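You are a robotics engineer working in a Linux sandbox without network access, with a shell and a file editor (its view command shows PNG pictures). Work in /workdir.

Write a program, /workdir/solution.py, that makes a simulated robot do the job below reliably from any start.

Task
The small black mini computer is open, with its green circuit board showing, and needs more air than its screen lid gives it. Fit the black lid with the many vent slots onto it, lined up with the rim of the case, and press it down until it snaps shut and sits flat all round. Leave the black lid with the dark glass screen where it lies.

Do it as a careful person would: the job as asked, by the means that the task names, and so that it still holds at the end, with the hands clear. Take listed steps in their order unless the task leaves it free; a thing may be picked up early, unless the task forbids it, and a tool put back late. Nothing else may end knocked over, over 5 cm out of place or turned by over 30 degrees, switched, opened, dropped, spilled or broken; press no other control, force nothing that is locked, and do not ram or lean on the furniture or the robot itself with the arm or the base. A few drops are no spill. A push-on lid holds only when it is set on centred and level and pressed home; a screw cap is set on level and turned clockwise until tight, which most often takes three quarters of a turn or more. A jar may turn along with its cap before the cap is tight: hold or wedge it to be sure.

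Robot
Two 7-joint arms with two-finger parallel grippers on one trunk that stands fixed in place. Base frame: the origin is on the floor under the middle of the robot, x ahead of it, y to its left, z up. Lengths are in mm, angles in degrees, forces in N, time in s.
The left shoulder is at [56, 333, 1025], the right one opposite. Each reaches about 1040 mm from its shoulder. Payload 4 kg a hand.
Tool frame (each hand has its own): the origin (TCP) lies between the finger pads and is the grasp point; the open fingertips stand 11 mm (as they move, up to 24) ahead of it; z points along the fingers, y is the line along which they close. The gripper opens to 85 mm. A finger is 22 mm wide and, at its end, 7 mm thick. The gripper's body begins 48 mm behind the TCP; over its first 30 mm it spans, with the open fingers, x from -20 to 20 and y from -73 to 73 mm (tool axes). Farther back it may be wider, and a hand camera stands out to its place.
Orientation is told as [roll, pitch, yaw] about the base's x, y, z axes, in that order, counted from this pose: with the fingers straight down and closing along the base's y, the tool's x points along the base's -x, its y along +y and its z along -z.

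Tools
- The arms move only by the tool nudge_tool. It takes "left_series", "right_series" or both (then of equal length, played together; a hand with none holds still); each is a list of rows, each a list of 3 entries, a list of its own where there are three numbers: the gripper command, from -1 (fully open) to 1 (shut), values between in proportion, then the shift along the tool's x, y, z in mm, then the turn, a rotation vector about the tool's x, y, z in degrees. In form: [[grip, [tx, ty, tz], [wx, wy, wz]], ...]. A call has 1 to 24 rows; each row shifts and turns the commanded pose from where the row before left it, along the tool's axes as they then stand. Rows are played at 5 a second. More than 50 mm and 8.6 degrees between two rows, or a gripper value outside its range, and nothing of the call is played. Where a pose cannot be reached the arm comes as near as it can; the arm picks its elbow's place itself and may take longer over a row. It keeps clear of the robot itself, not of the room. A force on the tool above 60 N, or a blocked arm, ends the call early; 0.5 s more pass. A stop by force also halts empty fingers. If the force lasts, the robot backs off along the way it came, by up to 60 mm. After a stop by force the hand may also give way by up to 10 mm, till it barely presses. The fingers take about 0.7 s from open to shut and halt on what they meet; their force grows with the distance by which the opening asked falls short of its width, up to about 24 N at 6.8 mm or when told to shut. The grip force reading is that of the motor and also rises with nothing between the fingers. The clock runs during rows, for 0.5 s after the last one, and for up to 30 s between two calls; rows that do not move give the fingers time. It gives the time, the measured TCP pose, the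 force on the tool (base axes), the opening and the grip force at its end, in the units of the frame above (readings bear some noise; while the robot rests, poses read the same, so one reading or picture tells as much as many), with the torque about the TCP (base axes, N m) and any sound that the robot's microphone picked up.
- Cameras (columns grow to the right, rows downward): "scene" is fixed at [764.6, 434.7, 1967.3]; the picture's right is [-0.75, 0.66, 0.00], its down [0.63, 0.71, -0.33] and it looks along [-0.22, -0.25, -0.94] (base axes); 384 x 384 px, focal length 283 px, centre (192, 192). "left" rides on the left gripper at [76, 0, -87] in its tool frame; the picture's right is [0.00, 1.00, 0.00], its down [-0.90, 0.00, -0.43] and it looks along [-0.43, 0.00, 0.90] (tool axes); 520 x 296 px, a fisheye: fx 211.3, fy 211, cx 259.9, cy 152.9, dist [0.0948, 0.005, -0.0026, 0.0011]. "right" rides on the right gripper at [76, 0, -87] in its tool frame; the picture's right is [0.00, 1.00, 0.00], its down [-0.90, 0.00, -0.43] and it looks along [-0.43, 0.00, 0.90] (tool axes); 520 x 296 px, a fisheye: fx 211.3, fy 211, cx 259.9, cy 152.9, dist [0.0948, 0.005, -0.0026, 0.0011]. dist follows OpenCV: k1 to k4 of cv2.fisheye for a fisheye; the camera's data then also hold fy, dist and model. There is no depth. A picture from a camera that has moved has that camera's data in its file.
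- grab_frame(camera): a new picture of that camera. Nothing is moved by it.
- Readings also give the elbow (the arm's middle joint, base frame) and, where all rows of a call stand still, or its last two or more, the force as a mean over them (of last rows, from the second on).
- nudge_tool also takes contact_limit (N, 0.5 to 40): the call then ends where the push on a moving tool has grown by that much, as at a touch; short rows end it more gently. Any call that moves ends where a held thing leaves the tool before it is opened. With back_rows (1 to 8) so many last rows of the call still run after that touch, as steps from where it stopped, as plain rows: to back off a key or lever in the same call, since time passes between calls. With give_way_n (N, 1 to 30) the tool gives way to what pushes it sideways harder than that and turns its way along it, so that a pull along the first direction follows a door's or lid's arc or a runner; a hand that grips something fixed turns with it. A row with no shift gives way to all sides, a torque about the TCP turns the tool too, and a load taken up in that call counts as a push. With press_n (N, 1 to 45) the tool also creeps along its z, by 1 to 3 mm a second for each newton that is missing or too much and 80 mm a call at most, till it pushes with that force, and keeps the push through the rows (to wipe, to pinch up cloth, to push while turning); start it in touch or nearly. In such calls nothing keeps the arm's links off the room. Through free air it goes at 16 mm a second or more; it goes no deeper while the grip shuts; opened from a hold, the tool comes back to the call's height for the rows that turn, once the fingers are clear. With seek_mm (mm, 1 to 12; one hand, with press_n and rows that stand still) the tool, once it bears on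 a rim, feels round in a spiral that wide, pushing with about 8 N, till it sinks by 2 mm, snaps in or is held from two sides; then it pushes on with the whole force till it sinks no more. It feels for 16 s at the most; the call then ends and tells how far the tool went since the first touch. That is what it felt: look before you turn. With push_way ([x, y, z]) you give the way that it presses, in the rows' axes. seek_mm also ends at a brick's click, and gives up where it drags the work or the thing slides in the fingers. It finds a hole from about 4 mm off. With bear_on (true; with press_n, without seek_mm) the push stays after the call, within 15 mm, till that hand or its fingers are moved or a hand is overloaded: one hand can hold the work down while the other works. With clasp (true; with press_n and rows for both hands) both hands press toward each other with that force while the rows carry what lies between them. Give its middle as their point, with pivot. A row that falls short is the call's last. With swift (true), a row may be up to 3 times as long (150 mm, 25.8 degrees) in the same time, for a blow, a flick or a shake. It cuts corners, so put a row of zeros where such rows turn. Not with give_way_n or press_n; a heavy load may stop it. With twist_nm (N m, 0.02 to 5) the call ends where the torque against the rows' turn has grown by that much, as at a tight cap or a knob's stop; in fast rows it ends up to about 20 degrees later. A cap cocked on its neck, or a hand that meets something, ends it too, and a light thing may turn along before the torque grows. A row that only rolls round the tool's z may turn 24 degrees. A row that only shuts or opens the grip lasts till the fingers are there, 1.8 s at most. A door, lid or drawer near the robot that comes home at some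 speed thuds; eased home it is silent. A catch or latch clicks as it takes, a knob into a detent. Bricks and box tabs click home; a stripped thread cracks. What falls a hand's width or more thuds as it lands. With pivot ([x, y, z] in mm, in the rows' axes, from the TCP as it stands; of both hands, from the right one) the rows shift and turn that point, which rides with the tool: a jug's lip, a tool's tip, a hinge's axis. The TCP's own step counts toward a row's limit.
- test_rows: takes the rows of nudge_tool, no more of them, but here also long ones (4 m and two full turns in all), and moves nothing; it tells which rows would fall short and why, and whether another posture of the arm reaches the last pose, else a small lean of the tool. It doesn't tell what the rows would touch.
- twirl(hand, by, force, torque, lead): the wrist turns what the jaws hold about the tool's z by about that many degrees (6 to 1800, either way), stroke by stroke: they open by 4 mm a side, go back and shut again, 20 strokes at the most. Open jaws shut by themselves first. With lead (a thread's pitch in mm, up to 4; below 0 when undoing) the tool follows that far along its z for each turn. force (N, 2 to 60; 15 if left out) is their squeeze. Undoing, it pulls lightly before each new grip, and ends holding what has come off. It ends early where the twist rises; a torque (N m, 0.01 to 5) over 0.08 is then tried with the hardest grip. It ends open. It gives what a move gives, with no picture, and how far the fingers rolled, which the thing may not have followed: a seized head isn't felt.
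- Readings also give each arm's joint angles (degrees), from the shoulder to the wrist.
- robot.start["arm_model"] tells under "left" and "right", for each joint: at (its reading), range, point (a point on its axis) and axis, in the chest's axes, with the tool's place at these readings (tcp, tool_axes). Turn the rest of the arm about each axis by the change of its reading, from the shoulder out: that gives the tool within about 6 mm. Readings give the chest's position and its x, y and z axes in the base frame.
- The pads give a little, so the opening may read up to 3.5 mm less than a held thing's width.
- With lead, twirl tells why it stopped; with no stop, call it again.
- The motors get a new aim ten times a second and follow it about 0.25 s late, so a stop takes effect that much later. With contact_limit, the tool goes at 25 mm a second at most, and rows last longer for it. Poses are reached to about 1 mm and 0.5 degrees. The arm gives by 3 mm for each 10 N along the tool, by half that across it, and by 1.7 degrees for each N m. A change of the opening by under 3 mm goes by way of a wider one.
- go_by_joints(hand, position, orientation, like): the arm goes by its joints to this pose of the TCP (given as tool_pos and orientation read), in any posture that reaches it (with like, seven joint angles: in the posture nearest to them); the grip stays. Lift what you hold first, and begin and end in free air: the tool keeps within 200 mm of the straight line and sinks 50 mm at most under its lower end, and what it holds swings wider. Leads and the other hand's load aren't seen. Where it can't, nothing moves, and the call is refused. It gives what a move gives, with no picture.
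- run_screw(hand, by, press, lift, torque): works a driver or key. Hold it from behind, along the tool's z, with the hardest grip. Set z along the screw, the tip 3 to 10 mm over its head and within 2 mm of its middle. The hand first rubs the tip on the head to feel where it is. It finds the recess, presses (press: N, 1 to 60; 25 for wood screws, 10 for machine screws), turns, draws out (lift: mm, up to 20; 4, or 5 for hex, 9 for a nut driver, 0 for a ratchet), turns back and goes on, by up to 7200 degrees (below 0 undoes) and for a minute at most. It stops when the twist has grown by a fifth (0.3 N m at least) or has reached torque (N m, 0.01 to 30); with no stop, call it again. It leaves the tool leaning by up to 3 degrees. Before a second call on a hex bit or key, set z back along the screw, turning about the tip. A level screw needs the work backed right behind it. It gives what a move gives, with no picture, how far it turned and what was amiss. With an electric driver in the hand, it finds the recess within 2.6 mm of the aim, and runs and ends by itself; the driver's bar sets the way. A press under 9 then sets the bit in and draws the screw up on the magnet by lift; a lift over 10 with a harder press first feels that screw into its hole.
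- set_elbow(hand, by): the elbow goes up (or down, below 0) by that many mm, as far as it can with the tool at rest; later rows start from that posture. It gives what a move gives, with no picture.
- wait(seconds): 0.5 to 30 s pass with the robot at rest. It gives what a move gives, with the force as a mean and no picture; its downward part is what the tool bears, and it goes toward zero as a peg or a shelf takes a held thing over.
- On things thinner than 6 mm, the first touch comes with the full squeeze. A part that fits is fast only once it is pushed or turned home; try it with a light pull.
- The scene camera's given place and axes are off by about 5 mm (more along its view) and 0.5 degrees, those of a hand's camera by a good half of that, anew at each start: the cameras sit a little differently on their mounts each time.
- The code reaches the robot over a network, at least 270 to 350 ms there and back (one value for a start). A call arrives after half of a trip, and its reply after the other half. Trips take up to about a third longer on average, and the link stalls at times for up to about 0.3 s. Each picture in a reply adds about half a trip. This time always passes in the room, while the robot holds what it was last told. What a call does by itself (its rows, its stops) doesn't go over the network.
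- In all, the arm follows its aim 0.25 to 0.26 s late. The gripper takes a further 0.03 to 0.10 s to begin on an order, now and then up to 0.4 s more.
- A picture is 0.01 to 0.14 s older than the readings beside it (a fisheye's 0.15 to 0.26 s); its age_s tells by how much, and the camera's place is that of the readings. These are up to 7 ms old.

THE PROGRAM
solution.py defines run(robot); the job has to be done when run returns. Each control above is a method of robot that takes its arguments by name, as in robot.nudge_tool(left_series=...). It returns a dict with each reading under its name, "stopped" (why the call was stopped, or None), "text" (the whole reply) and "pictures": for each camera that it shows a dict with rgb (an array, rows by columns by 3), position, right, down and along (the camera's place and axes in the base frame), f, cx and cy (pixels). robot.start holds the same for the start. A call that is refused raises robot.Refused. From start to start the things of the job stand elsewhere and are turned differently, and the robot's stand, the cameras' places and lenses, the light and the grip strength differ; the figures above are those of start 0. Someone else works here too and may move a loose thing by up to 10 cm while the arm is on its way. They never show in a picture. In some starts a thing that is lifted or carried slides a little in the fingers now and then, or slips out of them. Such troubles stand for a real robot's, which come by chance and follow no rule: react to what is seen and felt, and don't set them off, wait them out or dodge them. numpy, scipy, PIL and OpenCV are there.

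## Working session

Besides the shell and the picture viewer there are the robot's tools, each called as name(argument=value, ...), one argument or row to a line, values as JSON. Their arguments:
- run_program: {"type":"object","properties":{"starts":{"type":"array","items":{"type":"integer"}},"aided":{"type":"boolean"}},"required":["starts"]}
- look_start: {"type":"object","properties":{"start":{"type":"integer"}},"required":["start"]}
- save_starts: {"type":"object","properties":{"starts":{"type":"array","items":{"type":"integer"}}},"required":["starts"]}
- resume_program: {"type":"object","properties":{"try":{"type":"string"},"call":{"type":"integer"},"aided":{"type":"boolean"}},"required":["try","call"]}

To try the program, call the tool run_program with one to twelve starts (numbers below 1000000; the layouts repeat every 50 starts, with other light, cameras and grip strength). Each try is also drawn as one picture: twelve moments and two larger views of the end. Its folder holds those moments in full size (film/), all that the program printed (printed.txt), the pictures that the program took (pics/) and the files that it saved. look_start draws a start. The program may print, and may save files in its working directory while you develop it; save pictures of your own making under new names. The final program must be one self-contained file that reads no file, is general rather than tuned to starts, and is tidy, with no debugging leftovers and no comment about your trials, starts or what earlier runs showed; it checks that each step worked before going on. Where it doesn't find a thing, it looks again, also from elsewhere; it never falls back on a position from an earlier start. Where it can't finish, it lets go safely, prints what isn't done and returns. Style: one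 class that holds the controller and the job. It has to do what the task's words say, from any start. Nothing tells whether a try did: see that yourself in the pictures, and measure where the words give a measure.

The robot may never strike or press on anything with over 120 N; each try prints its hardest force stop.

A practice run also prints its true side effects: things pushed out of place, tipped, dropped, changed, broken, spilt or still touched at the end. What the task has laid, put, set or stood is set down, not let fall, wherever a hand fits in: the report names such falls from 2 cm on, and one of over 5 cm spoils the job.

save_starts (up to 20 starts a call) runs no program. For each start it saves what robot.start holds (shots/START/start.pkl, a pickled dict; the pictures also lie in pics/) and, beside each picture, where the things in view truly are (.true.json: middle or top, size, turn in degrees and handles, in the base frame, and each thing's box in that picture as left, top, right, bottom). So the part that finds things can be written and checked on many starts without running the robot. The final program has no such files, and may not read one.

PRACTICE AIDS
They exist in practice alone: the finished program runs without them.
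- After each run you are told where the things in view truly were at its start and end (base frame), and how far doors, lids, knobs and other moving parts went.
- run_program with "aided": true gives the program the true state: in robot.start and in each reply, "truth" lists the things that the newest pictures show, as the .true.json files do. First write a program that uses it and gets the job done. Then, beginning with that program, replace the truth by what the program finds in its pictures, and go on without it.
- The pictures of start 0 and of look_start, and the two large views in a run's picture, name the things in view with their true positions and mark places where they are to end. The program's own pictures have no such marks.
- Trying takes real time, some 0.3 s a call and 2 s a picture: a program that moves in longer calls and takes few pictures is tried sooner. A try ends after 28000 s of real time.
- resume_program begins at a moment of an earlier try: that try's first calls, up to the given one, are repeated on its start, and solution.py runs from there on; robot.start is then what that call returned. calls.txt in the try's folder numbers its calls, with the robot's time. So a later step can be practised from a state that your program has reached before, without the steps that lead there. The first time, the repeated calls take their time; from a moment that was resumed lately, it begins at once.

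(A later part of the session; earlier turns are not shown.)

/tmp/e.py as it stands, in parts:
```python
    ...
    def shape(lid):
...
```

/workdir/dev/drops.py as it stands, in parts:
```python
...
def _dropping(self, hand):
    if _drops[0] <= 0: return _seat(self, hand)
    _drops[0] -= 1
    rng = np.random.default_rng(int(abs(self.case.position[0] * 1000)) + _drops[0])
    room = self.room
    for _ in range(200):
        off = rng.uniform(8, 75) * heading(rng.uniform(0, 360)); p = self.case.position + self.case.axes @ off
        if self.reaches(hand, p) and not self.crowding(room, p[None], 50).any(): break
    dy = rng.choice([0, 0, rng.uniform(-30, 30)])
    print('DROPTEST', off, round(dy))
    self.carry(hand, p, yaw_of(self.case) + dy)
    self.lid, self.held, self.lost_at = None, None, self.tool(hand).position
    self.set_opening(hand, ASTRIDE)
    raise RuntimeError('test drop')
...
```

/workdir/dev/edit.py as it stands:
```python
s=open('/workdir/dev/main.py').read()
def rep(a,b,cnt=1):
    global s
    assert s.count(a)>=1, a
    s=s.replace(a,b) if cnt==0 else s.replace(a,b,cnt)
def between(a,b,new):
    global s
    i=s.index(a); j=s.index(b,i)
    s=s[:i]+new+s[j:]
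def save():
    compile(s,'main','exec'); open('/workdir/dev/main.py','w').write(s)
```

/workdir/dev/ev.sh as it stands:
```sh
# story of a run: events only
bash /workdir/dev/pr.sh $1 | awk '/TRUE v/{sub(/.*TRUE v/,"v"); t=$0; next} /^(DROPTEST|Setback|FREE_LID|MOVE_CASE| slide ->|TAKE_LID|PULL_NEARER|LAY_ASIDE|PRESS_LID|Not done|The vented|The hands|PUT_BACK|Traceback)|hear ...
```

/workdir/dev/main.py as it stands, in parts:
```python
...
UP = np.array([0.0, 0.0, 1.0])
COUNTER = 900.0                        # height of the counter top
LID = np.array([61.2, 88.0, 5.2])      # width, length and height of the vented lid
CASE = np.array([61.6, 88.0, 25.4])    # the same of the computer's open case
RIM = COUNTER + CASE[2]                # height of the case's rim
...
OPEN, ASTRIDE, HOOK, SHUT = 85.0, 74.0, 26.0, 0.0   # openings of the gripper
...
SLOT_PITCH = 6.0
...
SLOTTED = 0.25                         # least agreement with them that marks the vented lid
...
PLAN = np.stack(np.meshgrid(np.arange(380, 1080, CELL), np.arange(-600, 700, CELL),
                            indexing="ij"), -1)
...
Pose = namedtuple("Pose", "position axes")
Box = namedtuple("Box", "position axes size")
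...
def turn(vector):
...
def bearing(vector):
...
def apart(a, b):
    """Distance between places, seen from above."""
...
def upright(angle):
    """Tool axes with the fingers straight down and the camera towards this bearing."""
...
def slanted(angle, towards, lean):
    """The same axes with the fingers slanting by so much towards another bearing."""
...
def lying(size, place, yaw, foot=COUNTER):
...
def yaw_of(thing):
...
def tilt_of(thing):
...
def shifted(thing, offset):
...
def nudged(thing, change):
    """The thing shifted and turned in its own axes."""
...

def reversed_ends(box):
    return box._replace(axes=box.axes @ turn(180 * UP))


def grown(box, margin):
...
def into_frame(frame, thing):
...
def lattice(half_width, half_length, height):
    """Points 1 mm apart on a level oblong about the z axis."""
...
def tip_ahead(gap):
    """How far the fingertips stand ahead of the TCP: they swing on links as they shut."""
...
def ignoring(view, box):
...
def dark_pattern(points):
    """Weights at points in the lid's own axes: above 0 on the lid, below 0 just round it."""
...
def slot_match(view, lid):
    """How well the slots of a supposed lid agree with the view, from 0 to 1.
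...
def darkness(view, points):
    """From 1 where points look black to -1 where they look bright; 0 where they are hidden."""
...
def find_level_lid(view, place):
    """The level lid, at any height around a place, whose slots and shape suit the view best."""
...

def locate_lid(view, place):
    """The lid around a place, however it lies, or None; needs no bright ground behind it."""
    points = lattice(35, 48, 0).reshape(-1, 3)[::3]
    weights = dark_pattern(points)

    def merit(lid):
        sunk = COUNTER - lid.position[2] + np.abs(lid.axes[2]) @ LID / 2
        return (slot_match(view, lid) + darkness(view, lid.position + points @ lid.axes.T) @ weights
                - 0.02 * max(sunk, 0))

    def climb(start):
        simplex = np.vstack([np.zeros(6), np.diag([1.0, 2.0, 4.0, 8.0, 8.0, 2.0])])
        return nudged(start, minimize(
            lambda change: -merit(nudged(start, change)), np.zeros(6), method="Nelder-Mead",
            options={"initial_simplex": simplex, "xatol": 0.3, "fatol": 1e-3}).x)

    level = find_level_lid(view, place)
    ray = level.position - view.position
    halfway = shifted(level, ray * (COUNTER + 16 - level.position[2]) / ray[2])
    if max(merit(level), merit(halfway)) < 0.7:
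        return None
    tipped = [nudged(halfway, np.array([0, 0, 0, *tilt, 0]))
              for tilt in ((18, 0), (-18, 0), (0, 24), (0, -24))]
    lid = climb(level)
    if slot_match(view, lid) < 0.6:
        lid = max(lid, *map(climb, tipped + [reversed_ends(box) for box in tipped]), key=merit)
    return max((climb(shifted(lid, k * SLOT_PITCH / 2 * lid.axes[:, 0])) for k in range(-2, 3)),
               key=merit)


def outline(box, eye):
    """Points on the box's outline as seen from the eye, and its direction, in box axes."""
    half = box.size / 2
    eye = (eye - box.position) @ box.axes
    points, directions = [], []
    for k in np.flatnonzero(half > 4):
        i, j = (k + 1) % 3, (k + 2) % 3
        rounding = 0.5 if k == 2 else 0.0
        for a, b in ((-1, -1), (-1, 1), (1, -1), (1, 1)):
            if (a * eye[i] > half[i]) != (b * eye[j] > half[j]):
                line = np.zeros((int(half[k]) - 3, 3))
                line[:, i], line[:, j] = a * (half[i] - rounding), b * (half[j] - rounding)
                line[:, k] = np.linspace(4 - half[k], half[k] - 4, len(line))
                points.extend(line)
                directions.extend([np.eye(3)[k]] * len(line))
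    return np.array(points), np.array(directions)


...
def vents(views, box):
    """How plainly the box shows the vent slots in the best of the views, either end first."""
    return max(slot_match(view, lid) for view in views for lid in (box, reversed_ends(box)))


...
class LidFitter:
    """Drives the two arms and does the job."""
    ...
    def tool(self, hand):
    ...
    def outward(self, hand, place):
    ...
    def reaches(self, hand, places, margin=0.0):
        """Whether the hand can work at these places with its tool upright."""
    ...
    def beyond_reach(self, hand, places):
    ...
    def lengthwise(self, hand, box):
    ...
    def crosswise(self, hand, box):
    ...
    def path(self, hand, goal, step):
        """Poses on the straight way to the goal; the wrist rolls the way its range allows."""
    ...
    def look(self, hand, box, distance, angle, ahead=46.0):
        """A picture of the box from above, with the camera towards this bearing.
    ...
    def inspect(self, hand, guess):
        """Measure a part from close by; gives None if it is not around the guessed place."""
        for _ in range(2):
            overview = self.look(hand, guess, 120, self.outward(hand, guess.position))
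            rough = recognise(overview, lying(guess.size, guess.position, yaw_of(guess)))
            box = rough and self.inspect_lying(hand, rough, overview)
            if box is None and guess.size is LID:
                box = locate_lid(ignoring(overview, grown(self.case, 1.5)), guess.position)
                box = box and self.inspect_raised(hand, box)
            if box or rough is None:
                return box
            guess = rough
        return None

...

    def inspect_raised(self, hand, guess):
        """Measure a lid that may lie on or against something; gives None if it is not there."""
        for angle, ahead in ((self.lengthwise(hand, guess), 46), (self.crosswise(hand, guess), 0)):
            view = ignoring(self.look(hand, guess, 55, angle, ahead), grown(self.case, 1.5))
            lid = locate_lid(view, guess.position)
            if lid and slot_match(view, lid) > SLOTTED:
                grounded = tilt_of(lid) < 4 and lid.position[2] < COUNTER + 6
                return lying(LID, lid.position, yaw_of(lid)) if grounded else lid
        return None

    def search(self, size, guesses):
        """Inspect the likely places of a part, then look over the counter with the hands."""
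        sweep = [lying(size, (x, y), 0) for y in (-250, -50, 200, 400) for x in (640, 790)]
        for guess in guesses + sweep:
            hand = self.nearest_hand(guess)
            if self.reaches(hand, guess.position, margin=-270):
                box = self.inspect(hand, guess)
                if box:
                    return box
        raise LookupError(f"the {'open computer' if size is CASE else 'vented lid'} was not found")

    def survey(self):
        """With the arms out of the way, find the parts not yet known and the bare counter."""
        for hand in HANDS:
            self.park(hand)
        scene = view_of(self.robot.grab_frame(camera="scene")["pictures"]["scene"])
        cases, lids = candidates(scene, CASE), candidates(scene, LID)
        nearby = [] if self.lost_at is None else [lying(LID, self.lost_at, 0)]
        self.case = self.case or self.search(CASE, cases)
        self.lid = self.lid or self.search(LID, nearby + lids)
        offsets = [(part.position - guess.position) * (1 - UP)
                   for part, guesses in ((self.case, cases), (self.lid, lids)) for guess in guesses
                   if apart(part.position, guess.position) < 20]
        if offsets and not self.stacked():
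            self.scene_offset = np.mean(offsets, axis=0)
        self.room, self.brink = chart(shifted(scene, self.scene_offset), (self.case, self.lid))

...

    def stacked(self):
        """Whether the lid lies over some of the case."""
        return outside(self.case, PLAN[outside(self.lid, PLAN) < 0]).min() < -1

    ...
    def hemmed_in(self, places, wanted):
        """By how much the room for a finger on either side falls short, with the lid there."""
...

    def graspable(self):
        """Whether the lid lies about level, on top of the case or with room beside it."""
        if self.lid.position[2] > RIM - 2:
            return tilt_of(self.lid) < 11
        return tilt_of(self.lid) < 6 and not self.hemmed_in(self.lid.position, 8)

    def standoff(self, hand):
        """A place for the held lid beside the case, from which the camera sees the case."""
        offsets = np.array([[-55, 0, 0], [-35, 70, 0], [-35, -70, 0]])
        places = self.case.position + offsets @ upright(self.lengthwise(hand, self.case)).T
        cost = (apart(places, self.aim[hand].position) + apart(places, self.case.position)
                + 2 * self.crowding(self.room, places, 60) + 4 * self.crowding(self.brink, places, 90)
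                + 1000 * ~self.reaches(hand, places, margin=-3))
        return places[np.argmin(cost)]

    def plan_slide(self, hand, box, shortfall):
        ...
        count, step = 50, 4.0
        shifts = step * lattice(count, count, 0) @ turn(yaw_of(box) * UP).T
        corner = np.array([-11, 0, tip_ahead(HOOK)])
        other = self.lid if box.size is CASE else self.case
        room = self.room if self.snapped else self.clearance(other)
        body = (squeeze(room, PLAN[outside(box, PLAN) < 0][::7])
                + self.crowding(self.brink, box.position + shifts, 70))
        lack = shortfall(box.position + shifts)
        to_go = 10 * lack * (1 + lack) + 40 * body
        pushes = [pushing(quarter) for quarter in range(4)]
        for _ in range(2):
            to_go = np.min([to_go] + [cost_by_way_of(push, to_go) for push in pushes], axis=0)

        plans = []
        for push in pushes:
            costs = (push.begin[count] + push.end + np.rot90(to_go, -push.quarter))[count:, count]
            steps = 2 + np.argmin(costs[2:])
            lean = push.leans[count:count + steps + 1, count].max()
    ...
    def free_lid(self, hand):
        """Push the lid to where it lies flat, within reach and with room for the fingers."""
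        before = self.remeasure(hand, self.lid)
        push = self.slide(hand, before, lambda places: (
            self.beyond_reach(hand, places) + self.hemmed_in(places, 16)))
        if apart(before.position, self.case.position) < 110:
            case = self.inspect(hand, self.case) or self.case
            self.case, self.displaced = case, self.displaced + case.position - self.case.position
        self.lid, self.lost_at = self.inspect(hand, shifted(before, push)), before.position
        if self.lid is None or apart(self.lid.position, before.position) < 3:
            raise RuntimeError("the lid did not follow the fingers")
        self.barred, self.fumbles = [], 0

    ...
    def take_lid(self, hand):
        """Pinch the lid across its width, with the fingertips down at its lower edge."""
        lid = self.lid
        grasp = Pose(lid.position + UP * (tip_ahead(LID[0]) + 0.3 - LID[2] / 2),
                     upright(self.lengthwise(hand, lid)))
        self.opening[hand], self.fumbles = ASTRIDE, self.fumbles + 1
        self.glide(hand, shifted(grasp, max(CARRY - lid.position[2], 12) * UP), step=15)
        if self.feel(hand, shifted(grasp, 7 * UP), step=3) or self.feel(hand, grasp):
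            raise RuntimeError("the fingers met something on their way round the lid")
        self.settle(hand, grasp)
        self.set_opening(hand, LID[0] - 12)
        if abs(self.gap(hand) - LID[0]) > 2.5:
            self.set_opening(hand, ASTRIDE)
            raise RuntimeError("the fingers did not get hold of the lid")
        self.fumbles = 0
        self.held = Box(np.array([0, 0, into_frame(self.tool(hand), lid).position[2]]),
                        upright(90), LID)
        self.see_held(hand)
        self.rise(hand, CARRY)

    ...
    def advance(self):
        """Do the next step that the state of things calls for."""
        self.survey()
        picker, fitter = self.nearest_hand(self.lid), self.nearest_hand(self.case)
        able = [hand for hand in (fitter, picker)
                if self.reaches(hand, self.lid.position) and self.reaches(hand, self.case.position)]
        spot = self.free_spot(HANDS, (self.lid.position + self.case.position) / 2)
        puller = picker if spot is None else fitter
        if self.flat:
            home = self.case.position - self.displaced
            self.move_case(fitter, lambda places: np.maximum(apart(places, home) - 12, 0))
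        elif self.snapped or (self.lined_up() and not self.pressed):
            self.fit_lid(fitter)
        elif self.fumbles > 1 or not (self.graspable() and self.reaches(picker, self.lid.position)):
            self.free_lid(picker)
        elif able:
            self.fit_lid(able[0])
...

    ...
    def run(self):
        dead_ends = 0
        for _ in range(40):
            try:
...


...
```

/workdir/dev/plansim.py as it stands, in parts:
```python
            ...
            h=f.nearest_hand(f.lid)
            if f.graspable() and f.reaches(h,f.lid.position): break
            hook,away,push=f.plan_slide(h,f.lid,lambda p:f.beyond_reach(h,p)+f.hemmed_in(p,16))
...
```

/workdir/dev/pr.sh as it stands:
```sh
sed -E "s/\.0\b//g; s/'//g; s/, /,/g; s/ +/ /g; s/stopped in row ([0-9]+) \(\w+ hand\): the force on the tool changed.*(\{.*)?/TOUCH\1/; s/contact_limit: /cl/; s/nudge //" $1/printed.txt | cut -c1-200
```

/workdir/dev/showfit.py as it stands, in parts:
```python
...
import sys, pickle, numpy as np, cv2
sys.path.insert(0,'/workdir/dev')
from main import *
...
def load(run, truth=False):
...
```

View /tmp/f.png

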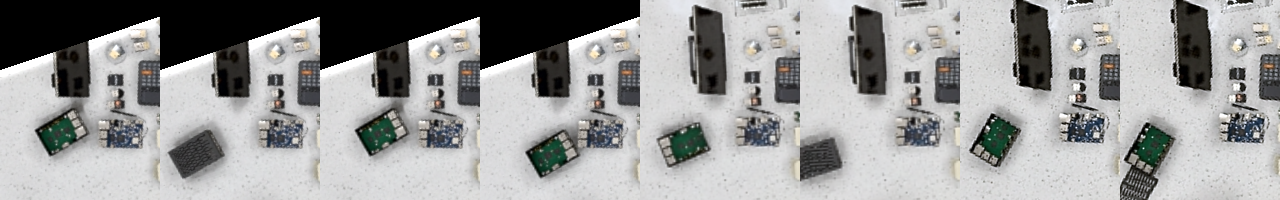

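```bash
cd /workdir && bash dev/pr.sh runs/013_start1 | sed -n '215,224p' | cut -c1-150; bash dev/pr.sh runs/013_start5 | sed -n '261,273p;787,797p;815,824p' | cut -c1-150 | grep -v inspect
```

```text
 #116 pic left TRUE b [736,382,913] -150 t0 [900,925] TRUE v [733,407,927] 30 t4 [921,934]
 fit39 locate L[733.1 407. 927.7] yaw 30.5 tilt 2.9 match 0.56
 inspect_raised -> L[733.1 407. 927.7] yaw 30.5 tilt 2.9
 inspect -> L[733.1 407. 927.7] yaw 30.5 tilt 2.9
TAKE_LID left
 #117 276.2 l [732.6,407,955.2] [0,-0.1,120.6] F[-0.8,1.3,-0.5] gap 74 
 #118 277.4 l {cl4} [732.5,407.3,950.7] [0,-0.1,120.6] F[0.1,-0.3,-0.6] gap 74 
 #119 279.9 l {cl4} [732.8,407,944.5] [0,-0.1,120.6] F[-0.4,0.5,0.3] gap 74 
 #120 281.5 l [732.4,406.9,944] [-0.1,-0.1,120.6] F[0,0.3,0.4] gap 49.1 
 #121 282.9 l [732.2,406.9,944] [-0.1,-0.1,120.6] F[-0.6,-0.4,0.4] gap 73.9 
 #133 pic left TRUE b [650,274,913] -42 t0 [900,925] TRUE v [646,306,927] 138 t5 [919,934]
 fit48 locate L[646.1 306. 927.3] yaw 137.4 tilt 4.7 match 0.56
TAKE_LID left
 #134 309.6 l [645.8,306.6,954.4] [-0.1,-0.2,-132.4] F[-0.5,-0.1,0.1] gap 74.3 
 #135 310.9 l {cl4} [646.1,305.7,950] [-0.1,-0.2,-132.5] F[-0.5,-0.8,0.3] gap 74.3 
 #136 313.3 l {cl4} [647.1,306.4,943.5] [-0.1,-0.2,-132.4] F[-0.6,-0.7,0.1] gap 74.3 
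 #137 314.5 l [645.4,306.2,944.5] [-0.1,-0.1,-132.4] F[-0.5,0.9,-0.4] gap 74.3 
 #138 315.8 l [645.9,306,942.9] [-0.1,-0.2,-132.4] F[-0.3,-0.4,-0.7] gap 74.3 
 #139 317 l [646.9,306.1,944.5] [-0.1,-0.1,-132.4] F[-0.8,-0.5,-0.4] gap 74.3 
 #140 318.6 l [646.8,306,944.3] [-0.1,-0.2,-132.4] F[0,-0.8,0.6] gap 49.2 
 #141 320.2 l [646.8,306,944.4] [-0.1,-0.2,-132.4] F[-0.2,-0.1,-0.2] gap 74.4 
 #374 pic left TRUE b [649,274,913] -43 t0 [900,925] TRUE v [603,267,926] 134 t7 [917,934]
 fit192 locate L[603. 266.7 927.8] yaw 133.9 tilt 7.4 match 0.53
TAKE_LID left
 #375 945.8 l [602.9,265.4,956.6] [0.1,-0.2,-136.2] F[0.1,-0.3,-0.1] gap 73.9 
 #376 947 l {cl4} [602.8,266.6,952.1] [0.1,-0.1,-136.2] F[-0.7,0.1,-0.8] gap 73.9 
 #377 949.5 l {cl4} [603.5,266.7,945.4] [0.1,-0.1,-136.2] F[0.3,-1.8,-0.2] gap 73.9 
 #378 950.7 l [602.7,266.7,943.8] [0.1,-0.1,-136.2] F[0.5,1,-0.2] gap 73.9 
 #379 952.3 l [603.3,266.2,946] [0.4,-0.1,-136.3] F[-0.1,-0.5,3.7] gap 49.4 
 #380 954 l [603,266.9,943.6] [0,0.2,-136.3] F[-0.1,0.1,0.6] gap 74.6 
 #390 pic left TRUE b [647,276,913] -44 t0 [900,925] TRUE v [600,271,925] 133 t7 [917,934]
 fit197 locate L[599.6 270.5 927.1] yaw 132.5 tilt 8 match 0.53
TAKE_LID left
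 #391 986.9 l [599.9,270.5,955] [-0.2,0,-137.7] F[0.5,1,-0.9] gap 74.6 
 #392 988.1 l {cl4} [599.4,270.4,950.5] [-0.2,0,-137.7] F[0,1,0] gap 74.6 
 #393 990.6 l {cl4} [599.6,270.7,943.8] [-0.2,0,-137.7] F[-0.7,-0.8,-0.5] gap 74.6 
 #394 992.3 l [600.3,270.4,946.1] [0.1,0.1,-137.7] F[0.1,0.5,2.9] gap 49.1 
 #395 993.7 l [600.1,270.9,943.4] [0.1,0.1,-137.7] F[0,0.1,0.1] gap 74.5 
```

```bash
cd /workdir && cp dev/main.py dev/main_v4.py && cat > /tmp/e5.py <<'EOF'
import sys; sys.path.insert(0,'/workdir/dev')
from edit import *
between('''def locate_lid(view, place):''','''def outline(box, eye):''','''def lid_merit(views):
    """A function that rates a supposed lid by how its slots and its shape suit the views."""
    points = lattice(35, 48, 0).reshape(-1, 3)[::3]
    weights = dark_pattern(points)

    def merit(lid):
        sunk = COUNTER - lid.position[2] + np.abs(lid.axes[2]) @ LID / 2
        placed = lid.position + points @ lid.axes.T
        return np.mean([slot_match(view, lid) + darkness(view, placed) @ weights
                        for view in views]) - 0.02 * max(sunk, 0)

    return merit


def climb(merit, starts):
    """The best box that is reached by shifting and turning one of these."""
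    def summit(start):
        simplex = np.vstack([np.zeros(6), np.diag([1.0, 2.0, 4.0, 8.0, 8.0, 2.0])])
        return nudged(start, minimize(
            lambda change: -merit(nudged(start, change)), np.zeros(6), method="Nelder-Mead",
            options={"initial_simplex": simplex, "xatol": 0.3, "fatol": 1e-3}).x)

    return max(map(summit, starts), key=merit)


def locate_lid(view, place):
    """The lid around a place, however it lies, or None; needs no bright ground behind it."""
    merit, level = lid_merit([view]), find_level_lid(view, place)
    ray = level.position - view.position
    halfway = shifted(level, ray * (COUNTER + 16 - level.position[2]) / ray[2])
    if max(merit(level), merit(halfway)) < 0.7:
        return None
    lid = climb(merit, [level])
    if slot_match(view, lid) < 0.6:
        lid = climb(merit, [lid] + [nudged(box, np.array([0, 0, 0, *tilt, 0]))
                                    for box in either_way(halfway)
                                    for tilt in ((18, 0), (-18, 0), (0, 24), (0, -24))])
    if slot_match(view, lid) < 0.35:
        lid = climb(merit, [shifted(box, along * lid.axes[:, 1])
                            for box in either_way(lid) for along in (-14, 0, 14)])
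    return climb(merit, [shifted(lid, k * SLOT_PITCH / 2 * lid.axes[:, 0]) for k in range(-2, 3)])


''')
rep('''def reversed_ends(box):
    return box._replace(axes=box.axes @ turn(180 * UP))
''','''def either_way(box):
    """The box as it is and with its ends swapped."""
    return [box, box._replace(axes=box.axes @ turn(180 * UP))]
''')
rep('''for lid in (box, reversed_ends(box)))''','''for lid in either_way(box))''')
rep('''            overview = self.look(hand, guess, 120, self.outward(hand, guess.position))
''','''            overview = self.look(hand, guess, 120 + self.beyond_reach(hand, guess.position) / 4,
                                 self.outward(hand, guess.position))
''')
rep('''                box = locate_lid(ignoring(overview, grown(self.case, 1.5)), guess.position)
                box = box and self.inspect_raised(hand, box)
''','''                lid = locate_lid(ignoring(overview, grown(self.case, 1.5)), guess.position)
                if lid and (slot_match(overview, lid) > SLOTTED or self.near_case(lid)):
                    box = self.inspect_raised(hand, lid)
''')
between('''    def inspect_raised(self, hand, guess):''','''    def search(self, size, guesses):''','''    def inspect_raised(self, hand, guess):
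        """Measure a lid that may lie on or against something; gives None if it is not there."""
        stations = (self.crosswise(hand, guess), 10), (self.lengthwise(hand, guess), 46)
        views = [ignoring(self.look(hand, guess, 55, *station), grown(self.case, 1.5))
                 for station in stations]
        found = filter(None, (locate_lid(view, guess.position) for view in views))
        lid = climb(lid_merit(views), [*either_way(guess), *found])
        if vents(views, lid) < SLOTTED:
            return None
        grounded = tilt_of(lid) < 4 and lid.position[2] < COUNTER + 6
        return lying(LID, lid.position, yaw_of(lid)) if grounded else lid

''')
rep('''    def stacked(self):''','''    def near_case(self, lid):
        return apart(lid.position, self.case.position) < 100

    def stacked(self):''')
rep('''        if apart(before.position, self.case.position) < 110:''','''        if self.near_case(before):''')
between('''    def graspable(self):''','''    def standoff(self, hand):''','''    def grasp_pose(self, hand):
        """The pose that pinches the lid across its width, tilted with it if the arm allows."""
        lid, tip = self.lid, tip_ahead(LID[0])
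        axes = upright(self.lengthwise(hand, lid))
        wrist = lid.position + 25 * UP + (tip + self.hand_length) * lid.axes[:, 2]
        if np.linalg.norm(wrist - self.shoulder[hand]) < self.arm_length:
            axes = slanted(yaw_of(Pose(wrist, axes)), bearing(-lid.axes[:, 2]), tilt_of(lid))
        across, along, _ = np.abs(into_frame(self.case, lid).position)
        # Fingers on both sides of the case must stay above it, or they would lift it too.
        floor = RIM + 1 if across < 7 and along < 55 else COUNTER + 0.3
        lower_edge = lid.position[2] - LID[2] / 2 - abs(axes[:, 2] @ lid.axes[:, 0]) * LID[0] / 2
        return Pose(np.r_[lid.position[:2], max(lower_edge - 1, floor)] - tip * axes[:, 2], axes)

    def graspable(self, hand):
        """Whether the hand can bring its fingers squarely against both long sides of the lid."""
        place, width = self.lid.position, self.lid.axes[:, 0]
        return (self.reaches(hand, place) and abs(self.grasp_pose(hand).axes[:, 2] @ width) < 0.15
                and place[2] - abs(width[2]) * (ASTRIDE / 2 + 7) > COUNTER + 2
                and (place[2] > RIM - 2 or not self.hemmed_in(place, 8)))

''')
rep('''        axes = upright(self.lengthwise(hand, lid))
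        wrist = lid.position + 25 * UP + (tip + self.hand_length) * lid.axes[:, 2]
        if np.linalg.norm(wrist - self.shoulder[hand]) < self.arm_length:
            axes = slanted(yaw_of(Pose(wrist, axes)), bearing(-lid.axes[:, 2]), tilt_of(lid))
''','''        wrist = lid.position + 25 * UP + (tip + self.hand_length) * lid.axes[:, 2]
        lean = tilt_of(lid) if np.linalg.norm(wrist - self.shoulder[hand]) < self.arm_length else 0
        axes = slanted(self.lengthwise(hand, lid), bearing(-lid.axes[:, 2]), lean)
''')
rep('''        lid = self.lid
        grasp = Pose(lid.position + UP * (tip_ahead(LID[0]) + 0.3 - LID[2] / 2),
                     upright(self.lengthwise(hand, lid)))
''','''        lid, grasp = self.lid, self.grasp_pose(hand)
''')
rep('''        self.held = Box(np.array([0, 0, into_frame(self.tool(hand), lid).position[2]]),
                        upright(90), LID)
''','''        met = into_frame(self.tool(hand), lid)
        pitch = turn([0, -np.degrees(np.arcsin(met.axes[0, 2])), 0])
        self.held = Box(met.position * UP, pitch @ upright(90), LID)
''')
rep('''not (self.graspable() and self.reaches(picker, self.lid.position)):''','''not self.graspable(picker):''')
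rep('''        to_go = 10 * lack * (1 + lack) + 40 * body
''','''        to_go = 10 * lack * (1 + lack) + 6 * body ** 2
''')
save()
EOF
python3 /tmp/e5.py; sed -i 's/if f.graspable() and f.reaches(h,f.lid.position)/if f.graspable(h)/' dev/plansim.py
python3 - <<'EOF'
import sys,time; sys.path.insert(0,'/workdir/dev')
from showfit import *
np.set_printoptions(precision=1,suppress=True)
class R: pass
r=R(); r.start=pickle.load(open('/workdir/shots/2/start.pkl','rb')); f=LidFitter(r)
f.case=lying(CASE,(600,300),20)
for tv in ([18,0,0],[-18,4,0],[3,-6,0]):
  for x in (560,735):
    f.lid=nudged(lying(LID,(x,330),80,915),np.r_[0,0,0,tv]); g=f.grasp_pose('left'); met=into_frame(g,f.lid)
    held=turn([0,-np.degrees(np.arcsin(met.axes[0,2])),0])@upright(90)
    print(tv,x,f.graspable('left'),'tool tilt',round(tilt_of(g),1),met.position,(100*met.axes[:,2]),(100*held[:,2]))
L=load('/workdir/runs/013_start2',True)
for a,b,g in ((127,128,126),(136,137,135)):
    t=time.time(); vs=[L[a][0][0],L[b][0][0]]; guess=L[g][4]
    fs=[locate_lid(v,guess.position) for v in vs]
    lid=climb(lid_merit(vs),[*either_way(guess),*filter(None,fs)])
    print([x.position for x in fs],lid.position,round(yaw_of(lid),1),round(tilt_of(lid),1),vents(vs,lid),L[a][6]['vented lid']['centre'],time.time()-t)
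EOF
```

```text
Traceback (most recent call last):
  File "<stdin>", line 11, in <module>
  File "/workdir/dev/main.py", line 820, in graspable
    and (place[2] > RIM - 2 or not self.hemmed_in(place, 8)))
                                   ~~~~~~~~~~~~~~^^^^^^^^^^
  File "/workdir/dev/main.py", line 801, in hemmed_in
    return self.crowding(self.clearance(self.case), fingers, wanted).max(-1)
                         ~~~~~~~~~~~~~~^^^^^^^^^^^
  File "/workdir/dev/main.py", line 780, in clearance
    return np.minimum(outside(box, PLAN), self.room)
           ~~~~~~~~~~^^^^^^^^^^^^^^^^^^^^^^^^^^^^^^^
TypeError: '<=' not supported between instances of 'float' and 'NoneType'
```

```bash
cd /workdir && python3 - <<'EOF'
import sys,time; sys.path.insert(0,'/workdir/dev')
from showfit import *
np.set_printoptions(precision=1,suppress=True)
class R: pass
r=R(); r.start=pickle.load(open('/workdir/shots/2/start.pkl','rb')); f=LidFitter(r); f.room=np.full(PLAN.shape[:2],99.)
f.case=lying(CASE,(600,200),20)
for tv in ([18,0,0],[-18,4,0],[3,-6,0]):
  for x in (560,735):
    f.lid=nudged(lying(LID,(x,330),80,915),np.r_[0,0,0,tv]); g=f.grasp_pose('left'); met=into_frame(g,f.lid)
    held=turn([0,-np.degrees(np.arcsin(met.axes[0,2])),0])@upright(90)
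    print(tv,x,f.graspable('left'),'tool tilt',round(tilt_of(g),1),met.position,(100*met.axes[:,2]),(100*held[:,2]))
L=load('/workdir/runs/013_start2',True)
for a,b,g in ((127,128,126),(136,137,135)):
    t=time.time(); vs=[L[a][0][0],L[b][0][0]]; guess=L[g][4]
    fs=[locate_lid(v,guess.position) for v in vs]
    lid=climb(lid_merit(vs),[*either_way(guess),*filter(None,fs)])
    print([x.position for x in fs],lid.position,round(yaw_of(lid),1),round(tilt_of(lid),1),vents(vs,lid),L[a][6]['vented lid']['centre'],time.time()-t)
EOF
```

```text
[18, 0, 0] 560 True tool tilt 18.0 [-1.1 -0.  15.4] [  -0.    0. -100.] [  -0.    0. -100.]
[18, 0, 0] 735 True tool tilt 0.0 [ 0.   0.  15.2] [ 30.9   0.  -95.1] [ 30.9   0.  -95.1]
[-18, 4, 0] 560 True tool tilt 18.4 [ 1.1  0.2 15.4] [   0.    0. -100.] [   0.    0. -100.]
[-18, 4, 0] 735 True tool tilt 18.4 [ 1.1  0.2 15.4] [   0.    0. -100.] [   0.    0. -100.]
[3, -6, 0] 560 True tool tilt 6.7 [-0.2 -0.4 15.3] [  -0.   -0. -100.] [  -0.    0. -100.]
[3, -6, 0] 735 True tool tilt 6.7 [-0.2 -0.4 15.3] [  -0.   -0. -100.] [  -0.    0. -100.]
[array([598. , 126. , 919.9]), array([598.4, 127.4, 916.2])] [597.9 126.2 918.2] 77.2 17.9 0.5868118 [598.0, 126.0, 918.0] 21.3590304851532
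[array([583.4, 129. , 917.2]), array([598.3, 127.7, 916.1])] [598.1 126.4 918.4] 77.3 17.5 0.5596573 [598.0, 126.0, 918.0] 20.041325092315674
```

```bash
cd /workdir && rm -f runs/013_start{1,3,5,6,10,19}/fits.pkl; sed -i 's/rng.uniform(8, 75)/rng.uniform(8, 62)/' dev/drops.py; cat dev/main.py dev/drops.py dev/debug.py > solution.py; sed -i 's/for _ in range(40):/for _ in range(26):/' solution.py
```

```text
(no output)
```

run_program(
  starts=[1,2,3,5,6,10,19],
  aided=true,
)

```text
start 1: the program ran to its end; ended at 1016 s after 385 calls; force stops 0; side effects: none; picture: runs/014_start1/film.png
truly, at the start (base frame, mm): black mini computer middle [785.0, 315.0, 913.0], turned -150.0 degrees; perforated lid middle [705.0, 87.0, 907.0], turned 3.0 degrees; wide window lid middle [708.0, 96.0, 902.0], turned 179.0 degrees; vented lid middle [780.0, -200.0, 902.0], turned 0.0 degrees; ribbed camera lid middle [772.0, 88.0, 912.0], turned 2.0 degrees; camera box middle [772.0, 88.0, 907.0], turned 2.0 degrees
truly, at the end (base frame, mm): black mini computer middle [781.0, 310.0, 913.0], turned -149.0 degrees
truly, parts that move: right click key slides from 0 (shut) to 1 (open) mm: -0 at the start, -0 to -0 on the way, -0 at the end; delete key slides from 0 (shut) to 1 (open) mm: -0 at the start, -0 to -0 on the way, -0 at the end; backspace key slides from 0 (shut) to 1 (open) mm: -0 at the start, -0 to -0 on the way, -0 at the end; f ten key slides from 0 (shut) to 1 (open) mm: -0 at the start, -0 to -0 on the way, -0 at the end; backslash key slides from 0 (shut) to 1 (open) mm: -0 at the start, -0 to -0 on the way, -0 at the end; zero key slides from 0 (shut) to 1 (open) mm: -0 at the start, -0 to -0 on the way, -0 at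 the end; left click key slides from 0 (shut) to 1 (open) mm: -0 at the start, -0 to -0 on the way, -0 at the end; top left unit drawer slides from 0 (shut) to 475 (open) mm: 0 at the start, 0 to 0 on the way, 0 at the end

start 2: the program ran to its end; ended at 1161 s after 604 calls; force stops 0; side effects: none; picture: runs/014_start2/film.png
truly, at the start (base frame, mm): black mini computer middle [666.0, 97.0, 913.0], turned -109.0 degrees
truly, at the end (base frame, mm): black mini computer middle [665.0, 97.0, 913.0], turned -107.0 degrees; crumb middle [636.0, 326.0, 901.0], turned 20.0 degrees
truly, parts that move: top left unit drawer slides from 0 (shut) to 475 (open) mm: 0 at the start, 0 to 0 on the way, 0 at the end; keyboard power switch slides from 0 (shut) to 4 (open) mm: -0 at the start, -0 to -0 on the way, -0 at the end; help key slides from 0 (shut) to 1 (open) mm: -0 at the start, -0 to -0 on the way, -0 at the end; ok key slides from 0 (shut) to 1 (open) mm: -0 at the start, -0 to -0 on the way, -0 at the end; desktop key slides from 0 (shut) to 1 (open) mm: -0 at the start, -0 to -0 on the way, -0 at the end; end key slides from 0 (shut) to 1 (open) mm: -0 at the start, -0 to -0 on the way, -0 at the end; music key slides from 0 (shut) to 1 (open) mm: -0 at the start, -0 to -0 on the way, -0 at the end; search key slides from 0 (shut) to 1 (open) mm: -0 at the start, -0 to -0 on the way, -0 at the end

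start 3: the program ran to its end; ended at 1566 s after 563 calls; force stops 0; side effects: none; picture: runs/014_start3/film.png
truly, at the start (base frame, mm): black mini computer middle [754.0, 370.0, 913.0], turned 59.0 degrees
truly, at the end (base frame, mm): black mini computer middle [739.0, 391.0, 913.0], turned 66.0 degrees; vented lid middle [739.0, 391.0, 929.0], turned 66.0 degrees
truly, parts that move: delete key slides from 0 (shut) to 1 (open) mm: -0 at the start, -0 to -0 on the way, -0 at the end; right click key slides from 0 (shut) to 1 (open) mm: -0 at the start, -0 to -0 on the way, -0 at the end; backspace key slides from 0 (shut) to 1 (open) mm: -0 at the start, -0 to -0 on the way, -0 at the end; f ten key slides from 0 (shut) to 1 (open) mm: -0 at the start, -0 to -0 on the way, -0 at the end; backslash key slides from 0 (shut) to 1 (open) mm: -0 at the start, -0 to -0 on the way, -0 at the end; left click key slides from 0 (shut) to 1 (open) mm: -0 at the start, -0 to -0 on the way, -0 at the end; top left unit drawer slides from 0 (shut) to 475 (open) mm: 0 at the start, 0 to 0 on the way, 0 at the end; second left unit drawer slides from 0 (shut) to 475 (open) mm: 0 at the start, 0 to 0 on the way, 0 at the end

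start 5: the program ran to its end; ended at 691 s after 259 calls; force stops 0; side effects: none; picture: runs/014_start5/film.png
truly, at the start (base frame, mm): black mini computer middle [650.0, 274.0, 913.0], turned -42.0 degrees
truly, at the end (base frame, mm): black mini computer middle [651.0, 273.0, 913.0], turned -42.0 degrees; vented lid middle [651.0, 273.0, 928.0], turned 138.0 degrees
truly, parts that move: keyboard power switch slides from 0 (shut) to 4 (open) mm: -0 at the start, -0 to -0 on the way, -0 at the end; board power button slides from 0 (shut) to 0 (open) mm: -0 at the start, -0 to -0 on the way, -0 at the end; right click key slides from 0 (shut) to 1 (open) mm: -0 at the start, -0 to -0 on the way, -0 at the end; delete key slides from 0 (shut) to 1 (open) mm: -0 at the start, -0 to -0 on the way, -0 at the end; f ten key slides from 0 (shut) to 1 (open) mm: -0 at the start, -0 to -0 on the way, -0 at the end; backspace key slides from 0 (shut) to 1 (open) mm: -0 at the start, -0 to -0 on the way, -0 at the end; search key slides from 0 (shut) to 1 (open) mm: -0 at the start, -0 to -0 on the way, -0 at the end; mail key slides from 0 (shut) to 1 (open) mm: -0 at the start, -0 to -0 on the way, -0 at the end

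start 6: the program ran to its end; ended at 642 s after 243 calls; force stops 0; side effects: none; picture: runs/014_start6/film.png
truly, at the start (base frame, mm): black mini computer middle [593.0, 11.0, 913.0], turned 83.0 degrees; perforated lid middle [655.0, 137.0, 907.0], turned 3.0 degrees; wide window lid middle [658.0, 146.0, 902.0], turned 179.0 degrees; ribbed camera lid middle [722.0, 138.0, 912.0], turned 2.0 degrees; camera box middle [722.0, 138.0, 907.0], turned 2.0 degrees
truly, at the end (base frame, mm): black mini computer middle [657.0, -8.0, 913.0], turned 83.0 degrees
truly, parts that move: left click key slides from 0 (shut) to 1 (open) mm: -0 at the start, -0 to -0 on the way, -0 at the end; top left unit drawer slides from 0 (shut) to 475 (open) mm: 0 at the start, 0 to 0 on the way, 0 at the end; space key slides from 0 (shut) to 1 (open) mm: -0 at the start, -0 to -0 on the way, -0 at the end; search key slides from 0 (shut) to 1 (open) mm: -0 at the start, -0 to -0 on the way, -0 at the end; desktop key slides from 0 (shut) to 1 (open) mm: -0 at the start, -0 to -0 on the way, -0 at the end; help key slides from 0 (shut) to 1 (open) mm: -0 at the start, -0 to -0 on the way, -0 at the end; mail key slides from 0 (shut) to 1 (open) mm: -0 at the start, -0 to -0 on the way, -0 at the end; web key slides from 0 (shut) to 1 (open) mm: -0 at the start, -0 to -0 on the way, -0 at the end

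start 10: the program ran to its end; ended at 1068 s after 392 calls; force stops 0; side effects: none; picture: runs/014_start10/film.png
truly, at the start (base frame, mm): black mini computer middle [756.0, 345.0, 913.0], turned 22.0 degrees
truly, at the end (base frame, mm): black mini computer middle [739.0, 339.0, 913.0], turned 22.0 degrees; vented lid middle [739.0, 339.0, 929.0], turned 22.0 degrees
truly, parts that move: right click key slides from 0 (shut) to 1 (open) mm: -0 at the start, -0 to -0 on the way, -0 at the end; delete key slides from 0 (shut) to 1 (open) mm: -0 at the start, -0 to -0 on the way, -0 at the end; backspace key slides from 0 (shut) to 1 (open) mm: -0 at the start, -0 to -0 on the way, -0 at the end; f ten key slides from 0 (shut) to 1 (open) mm: -0 at the start, -0 to -0 on the way, -0 at the end; backslash key slides from 0 (shut) to 1 (open) mm: -0 at the start, -0 to -0 on the way, -0 at the end; zero key slides from 0 (shut) to 1 (open) mm: -0 at the start, -0 to -0 on the way, -0 at the end; left click key slides from 0 (shut) to 1 (open) mm: -0 at the start, -0 to -0 on the way, -0 at the end; top left unit drawer slides from 0 (shut) to 475 (open) mm: 0 at the start, 0 to 0 on the way, 0 at the end

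start 19: the program ran to its end; ended at 457 s after 220 calls; force stops 0; side effects: none; picture: runs/014_start19/film.png
truly, at the start (base frame, mm): black mini computer middle [599.0, -20.0, 913.0], turned 80.0 degrees; perforated lid middle [655.0, 87.0, 907.0], turned 3.0 degrees; wide window lid middle [658.0, 96.0, 902.0], turned 179.0 degrees; vented lid middle [730.0, -200.0, 902.0], turned 0.0 degrees
truly, at the end (base frame, mm): black mini computer middle [691.0, -57.0, 913.0], turned 77.0 degrees
truly, parts that move: top left unit drawer slides from 0 (shut) to 475 (open) mm: 0 at the start, 0 to 0 on the way, 0 at the end; search key slides from 0 (shut) to 1 (open) mm: -0 at the start, -0 to -0 on the way, -0 at the end; desktop key slides from 0 (shut) to 1 (open) mm: -0 at the start, -0 to -0 on the way, -0 at the end; mail key slides from 0 (shut) to 1 (open) mm: -0 at the start, -0 to -0 on the way, -0 at the end; web key slides from 0 (shut) to 1 (open) mm: -0 at the start, -0 to -0 on the way, -0 at the end; softer key slides from 0 (shut) to 1 (open) mm: -0 at the start, -0 to -0 on the way, -0 at the end; help key slides from 0 (shut) to 1 (open) mm: -0 at the start, -0 to -0 on the way, -0 at the end; mute key slides from 0 (shut) to 1 (open) mm: -0 at the start, -0 to -0 on the way, -0 at the end
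```

```bash
cd /workdir; cat > dev/ev2.sh <<'EOF'
bash /workdir/dev/ev.sh $1 | grep -v 'test drop\|LAY_ASIDE\|TAKE_LID.* t0 .900\|PRESS_LID' | sed -E 's/ t0 \[900,905\]//; s/Setback: //; s/ +/ /g; s/ -?0\. *\]/]/; s/(DROPTEST).*/\1/; s/ (left|right)//' | cut -c1-100 | paste -sd'|' | fold -w 220
EOF
for s in 1 2 3 10; do echo "== $s"; bash dev/ev2.sh runs/014_start$s; done; for s in 5 6 19; do tail -n 3 runs/014_start$s/printed.txt | head -2; done
```

```text
== 1
33: FREE_LID |v [780,-200,902] 0|50: slide -> [-52. -0.]|65: MOVE_CASE |v [728,-200,902] 0|82: slide -> [-45. -26.]|105: TAKE_LID|164: the lid slipped out of the fingers. |v [643,-14,903] 1|210: the lid slipped out of th
e fingers. |v [644,-13,903] 1|257: DROPTEST|394: FREE_LID |v [675,288,915] 15 t25 [900,931]|424: slide -> [-34.7 -9.7]|452: FREE_LID |v [665,286,902] 18|469: slide -> [-20.1 60.8]|523: DROPTEST|580: TAKE_LID |v [731,305,
928] 52 t0 [925,930]|593: DROPTEST|649: TAKE_LID |v [743,296,928] 31 t4 [922,934]|663: DROPTEST|666: the lid slipped out of the fingers.|718: TAKE_LID |v [724,300,927] 36 t4 [921,934]|773: heard: snap} TOUCH9|776: press_
at -> 931.38|782: press_at -> 931.23|788: press_at -> 931.67|794: press_at -> 931.12|800: press_at -> 931.38|806: MOVE_CASE|815: slide -> [37.8 22.4]|827: The vented lid is snapped shut and sits flat on the computer. |v 
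[781,311,929] 31 t0 [927,932]
== 2
33: FREE_LID |v [830,-200,902] 0|51: slide -> [-104. 0.4]|136: DROPTEST|186: TAKE_LID |v [673,103,928] 71 t4 [922,934]|198: DROPTEST|230: FREE_LID |v [657,46,915] 76 t26 [900,931]|260: slide -> [ -8.7 -34.9]|289: FREE_LI
D |v [652,36,902] 73|306: slide -> [ 7.7 -2.3]|331: FREE_LID |v [661,33,902] 73|348: slide -> [ 7.7 -2.3]|372: FREE_LID |v [668,30,902] 73|389: slide -> [-7.7 2.3]|414: FREE_LID |v [661,33,902] 73|431: slide -> [ 7.7 -2.
3]|455: FREE_LID |v [670,30,902] 73|472: slide -> [-7.7 2.3]|496: FREE_LID |v [663,32,902] 73|513: slide -> [ 7.7 -2.3]|537: FREE_LID |v [671,30,902] 73|554: slide -> [-7.7 2.3]|578: FREE_LID |v [663,33,902] 73|595: slid
e -> [ 7.7 -2.3]|619: FREE_LID |v [671,30,902] 73|636: slide -> [-7.7 2.3]|660: FREE_LID |v [663,33,902] 73|677: slide -> [ 7.7 -2.3]|701: FREE_LID |v [672,31,902] 73|718: slide -> [-7.7 2.3]|742: FREE_LID |v [663,33,902
] 73|759: slide -> [ 7.7 -2.3]|783: FREE_LID |v [671,31,902] 73|800: slide -> [-7.7 2.3]|824: FREE_LID |v [662,33,902] 73|841: slide -> [-7.7 2.3]|866: FREE_LID |v [654,36,902] 74|883: slide -> [-7.7 2.3]|908: FREE_LID |
v [647,38,902] 74|925: slide -> [-19.2 5.6]|950: FREE_LID |v [628,44,902] 74|967: slide -> [ 7.7 -2.3]|992: FREE_LID |v [635,41,902] 73|1009: slide -> [-7.7 2.3]|1033: FREE_LID |v [628,44,902] 73|1050: slide -> [ 7.7 -2.
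3]|1075: FREE_LID |v [635,41,902] 73|1092: slide -> [-7.7 2.3]|1117: FREE_LID |v [628,44,902] 73|1134: slide -> [ 7.7 -2.3]|1156: Not done: the vented lid is not snapped onto the computer. |v [636,42,902] 73
== 3
33: FREE_LID |v [780,-200,902] 0|50: slide -> [-52. 0.]|65: MOVE_CASE |v [728,-199,902] 0|82: slide -> [-17.3 10.1]|105: TAKE_LID|165: DROPTEST|216: TAKE_LID |v [686,431,917] 49 t19 [900,934]|229: DROPTEST|262: FREE_LID 
|v [756,431,915] 65 t25 [900,931]|289: slide -> [ 8.5 18.1]|325: FREE_LID |v [759,437,915] 65 t26 [900,931]|357: slide -> [ 8.3 18.2]|393: FREE_LID |v [763,445,915] 66 t26 [900,931]|423: slide -> [ 8.1 18.3]|459: FREE_LI
D |v [766,451,915] 66 t26 [900,931]|486: slide -> [ 8.3 18.2]|524: FREE_LID |v [768,458,915] 65 t25 [900,931]|554: slide -> [ 8.4 18.2]|595: FREE_LID |v [771,463,915] 66 t25 [900,931]|625: slide -> [ 6.5 14.6]|656: the l
id did not follow the fingers. |v [772,464,915] 66 t25 [900,931]|661: FREE_LID|691: slide -> [ 6.5 14.6]|723: the lid did not follow the fingers. |v [771,464,915] 66 t26 [900,931]|728: FREE_LID|759: slide -> [-84.4 36.5]
|783: MOVE_CASE |v [697,502,902] 68|800: slide -> [ -8.2 -18.2]|832: TAKE_LID|847: DROPTEST|881: FREE_LID |v [680,359,915] 58 t25 [900,931]|911: slide -> [-18.7 -30.8]|941: FREE_LID |v [674,351,902] 60|958: slide -> [-48
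.8 27.4]|1012: DROPTEST|1050: FREE_LID |v [721,336,915] 69 t25 [900,931]|1082: slide -> [-11.4 -29.9]|1112: FREE_LID |v [717,330,902] 66|1130: slide -> [-91.8 39.7]|1219: heard: snap} TOUCH11|1222: press_at -> 931.69|122
8: press_at -> 931.14|1234: press_at -> 931.45|1238: The vented lid is snapped shut and sits flat on the computer.
== 10
33: FREE_LID |v [780,-200,902] 0|50: slide -> [-52. 0.1]|65: MOVE_CASE |v [727,-200,902] 0|82: slide -> [-14.9 -5.9]|105: TAKE_LID|167: DROPTEST|219: TAKE_LID |v [738,404,920] 23 t20 [900,939]|231: DROPTEST|234: the hand
 did not get through: the arm fell short.|286: DROPTEST|320: FREE_LID |v [696,300,915] 25 t25 [900,931]|350: slide -> [-29. -13.5]|376: FREE_LID |v [688,298,902] 23|393: slide -> [ 19.8 -48.1]|447: DROPTEST|661: the hand
 cannot reach that far. |v [717,276,917] 33 t29 [900,934]|687: FREE_LID|717: slide -> [-36.9 -23.9]|742: FREE_LID |v [702,267,902] 34|759: slide -> [ 15.5 -23.3]|836: heard: snap} |v [739,338,937] 22 t0 [934,939]|854: pr
ess_at -> 931.37|860: press_at -> 931.47|864: The vented lid is snapped shut and sits flat on the computer.
The vented lid is snapped shut and sits flat on the computer.
cpu 213.4
The vented lid is snapped shut and sits flat on the computer.
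cpu 202.3
The vented lid is snapped shut and sits flat on the computer.
cpu 69.4
```

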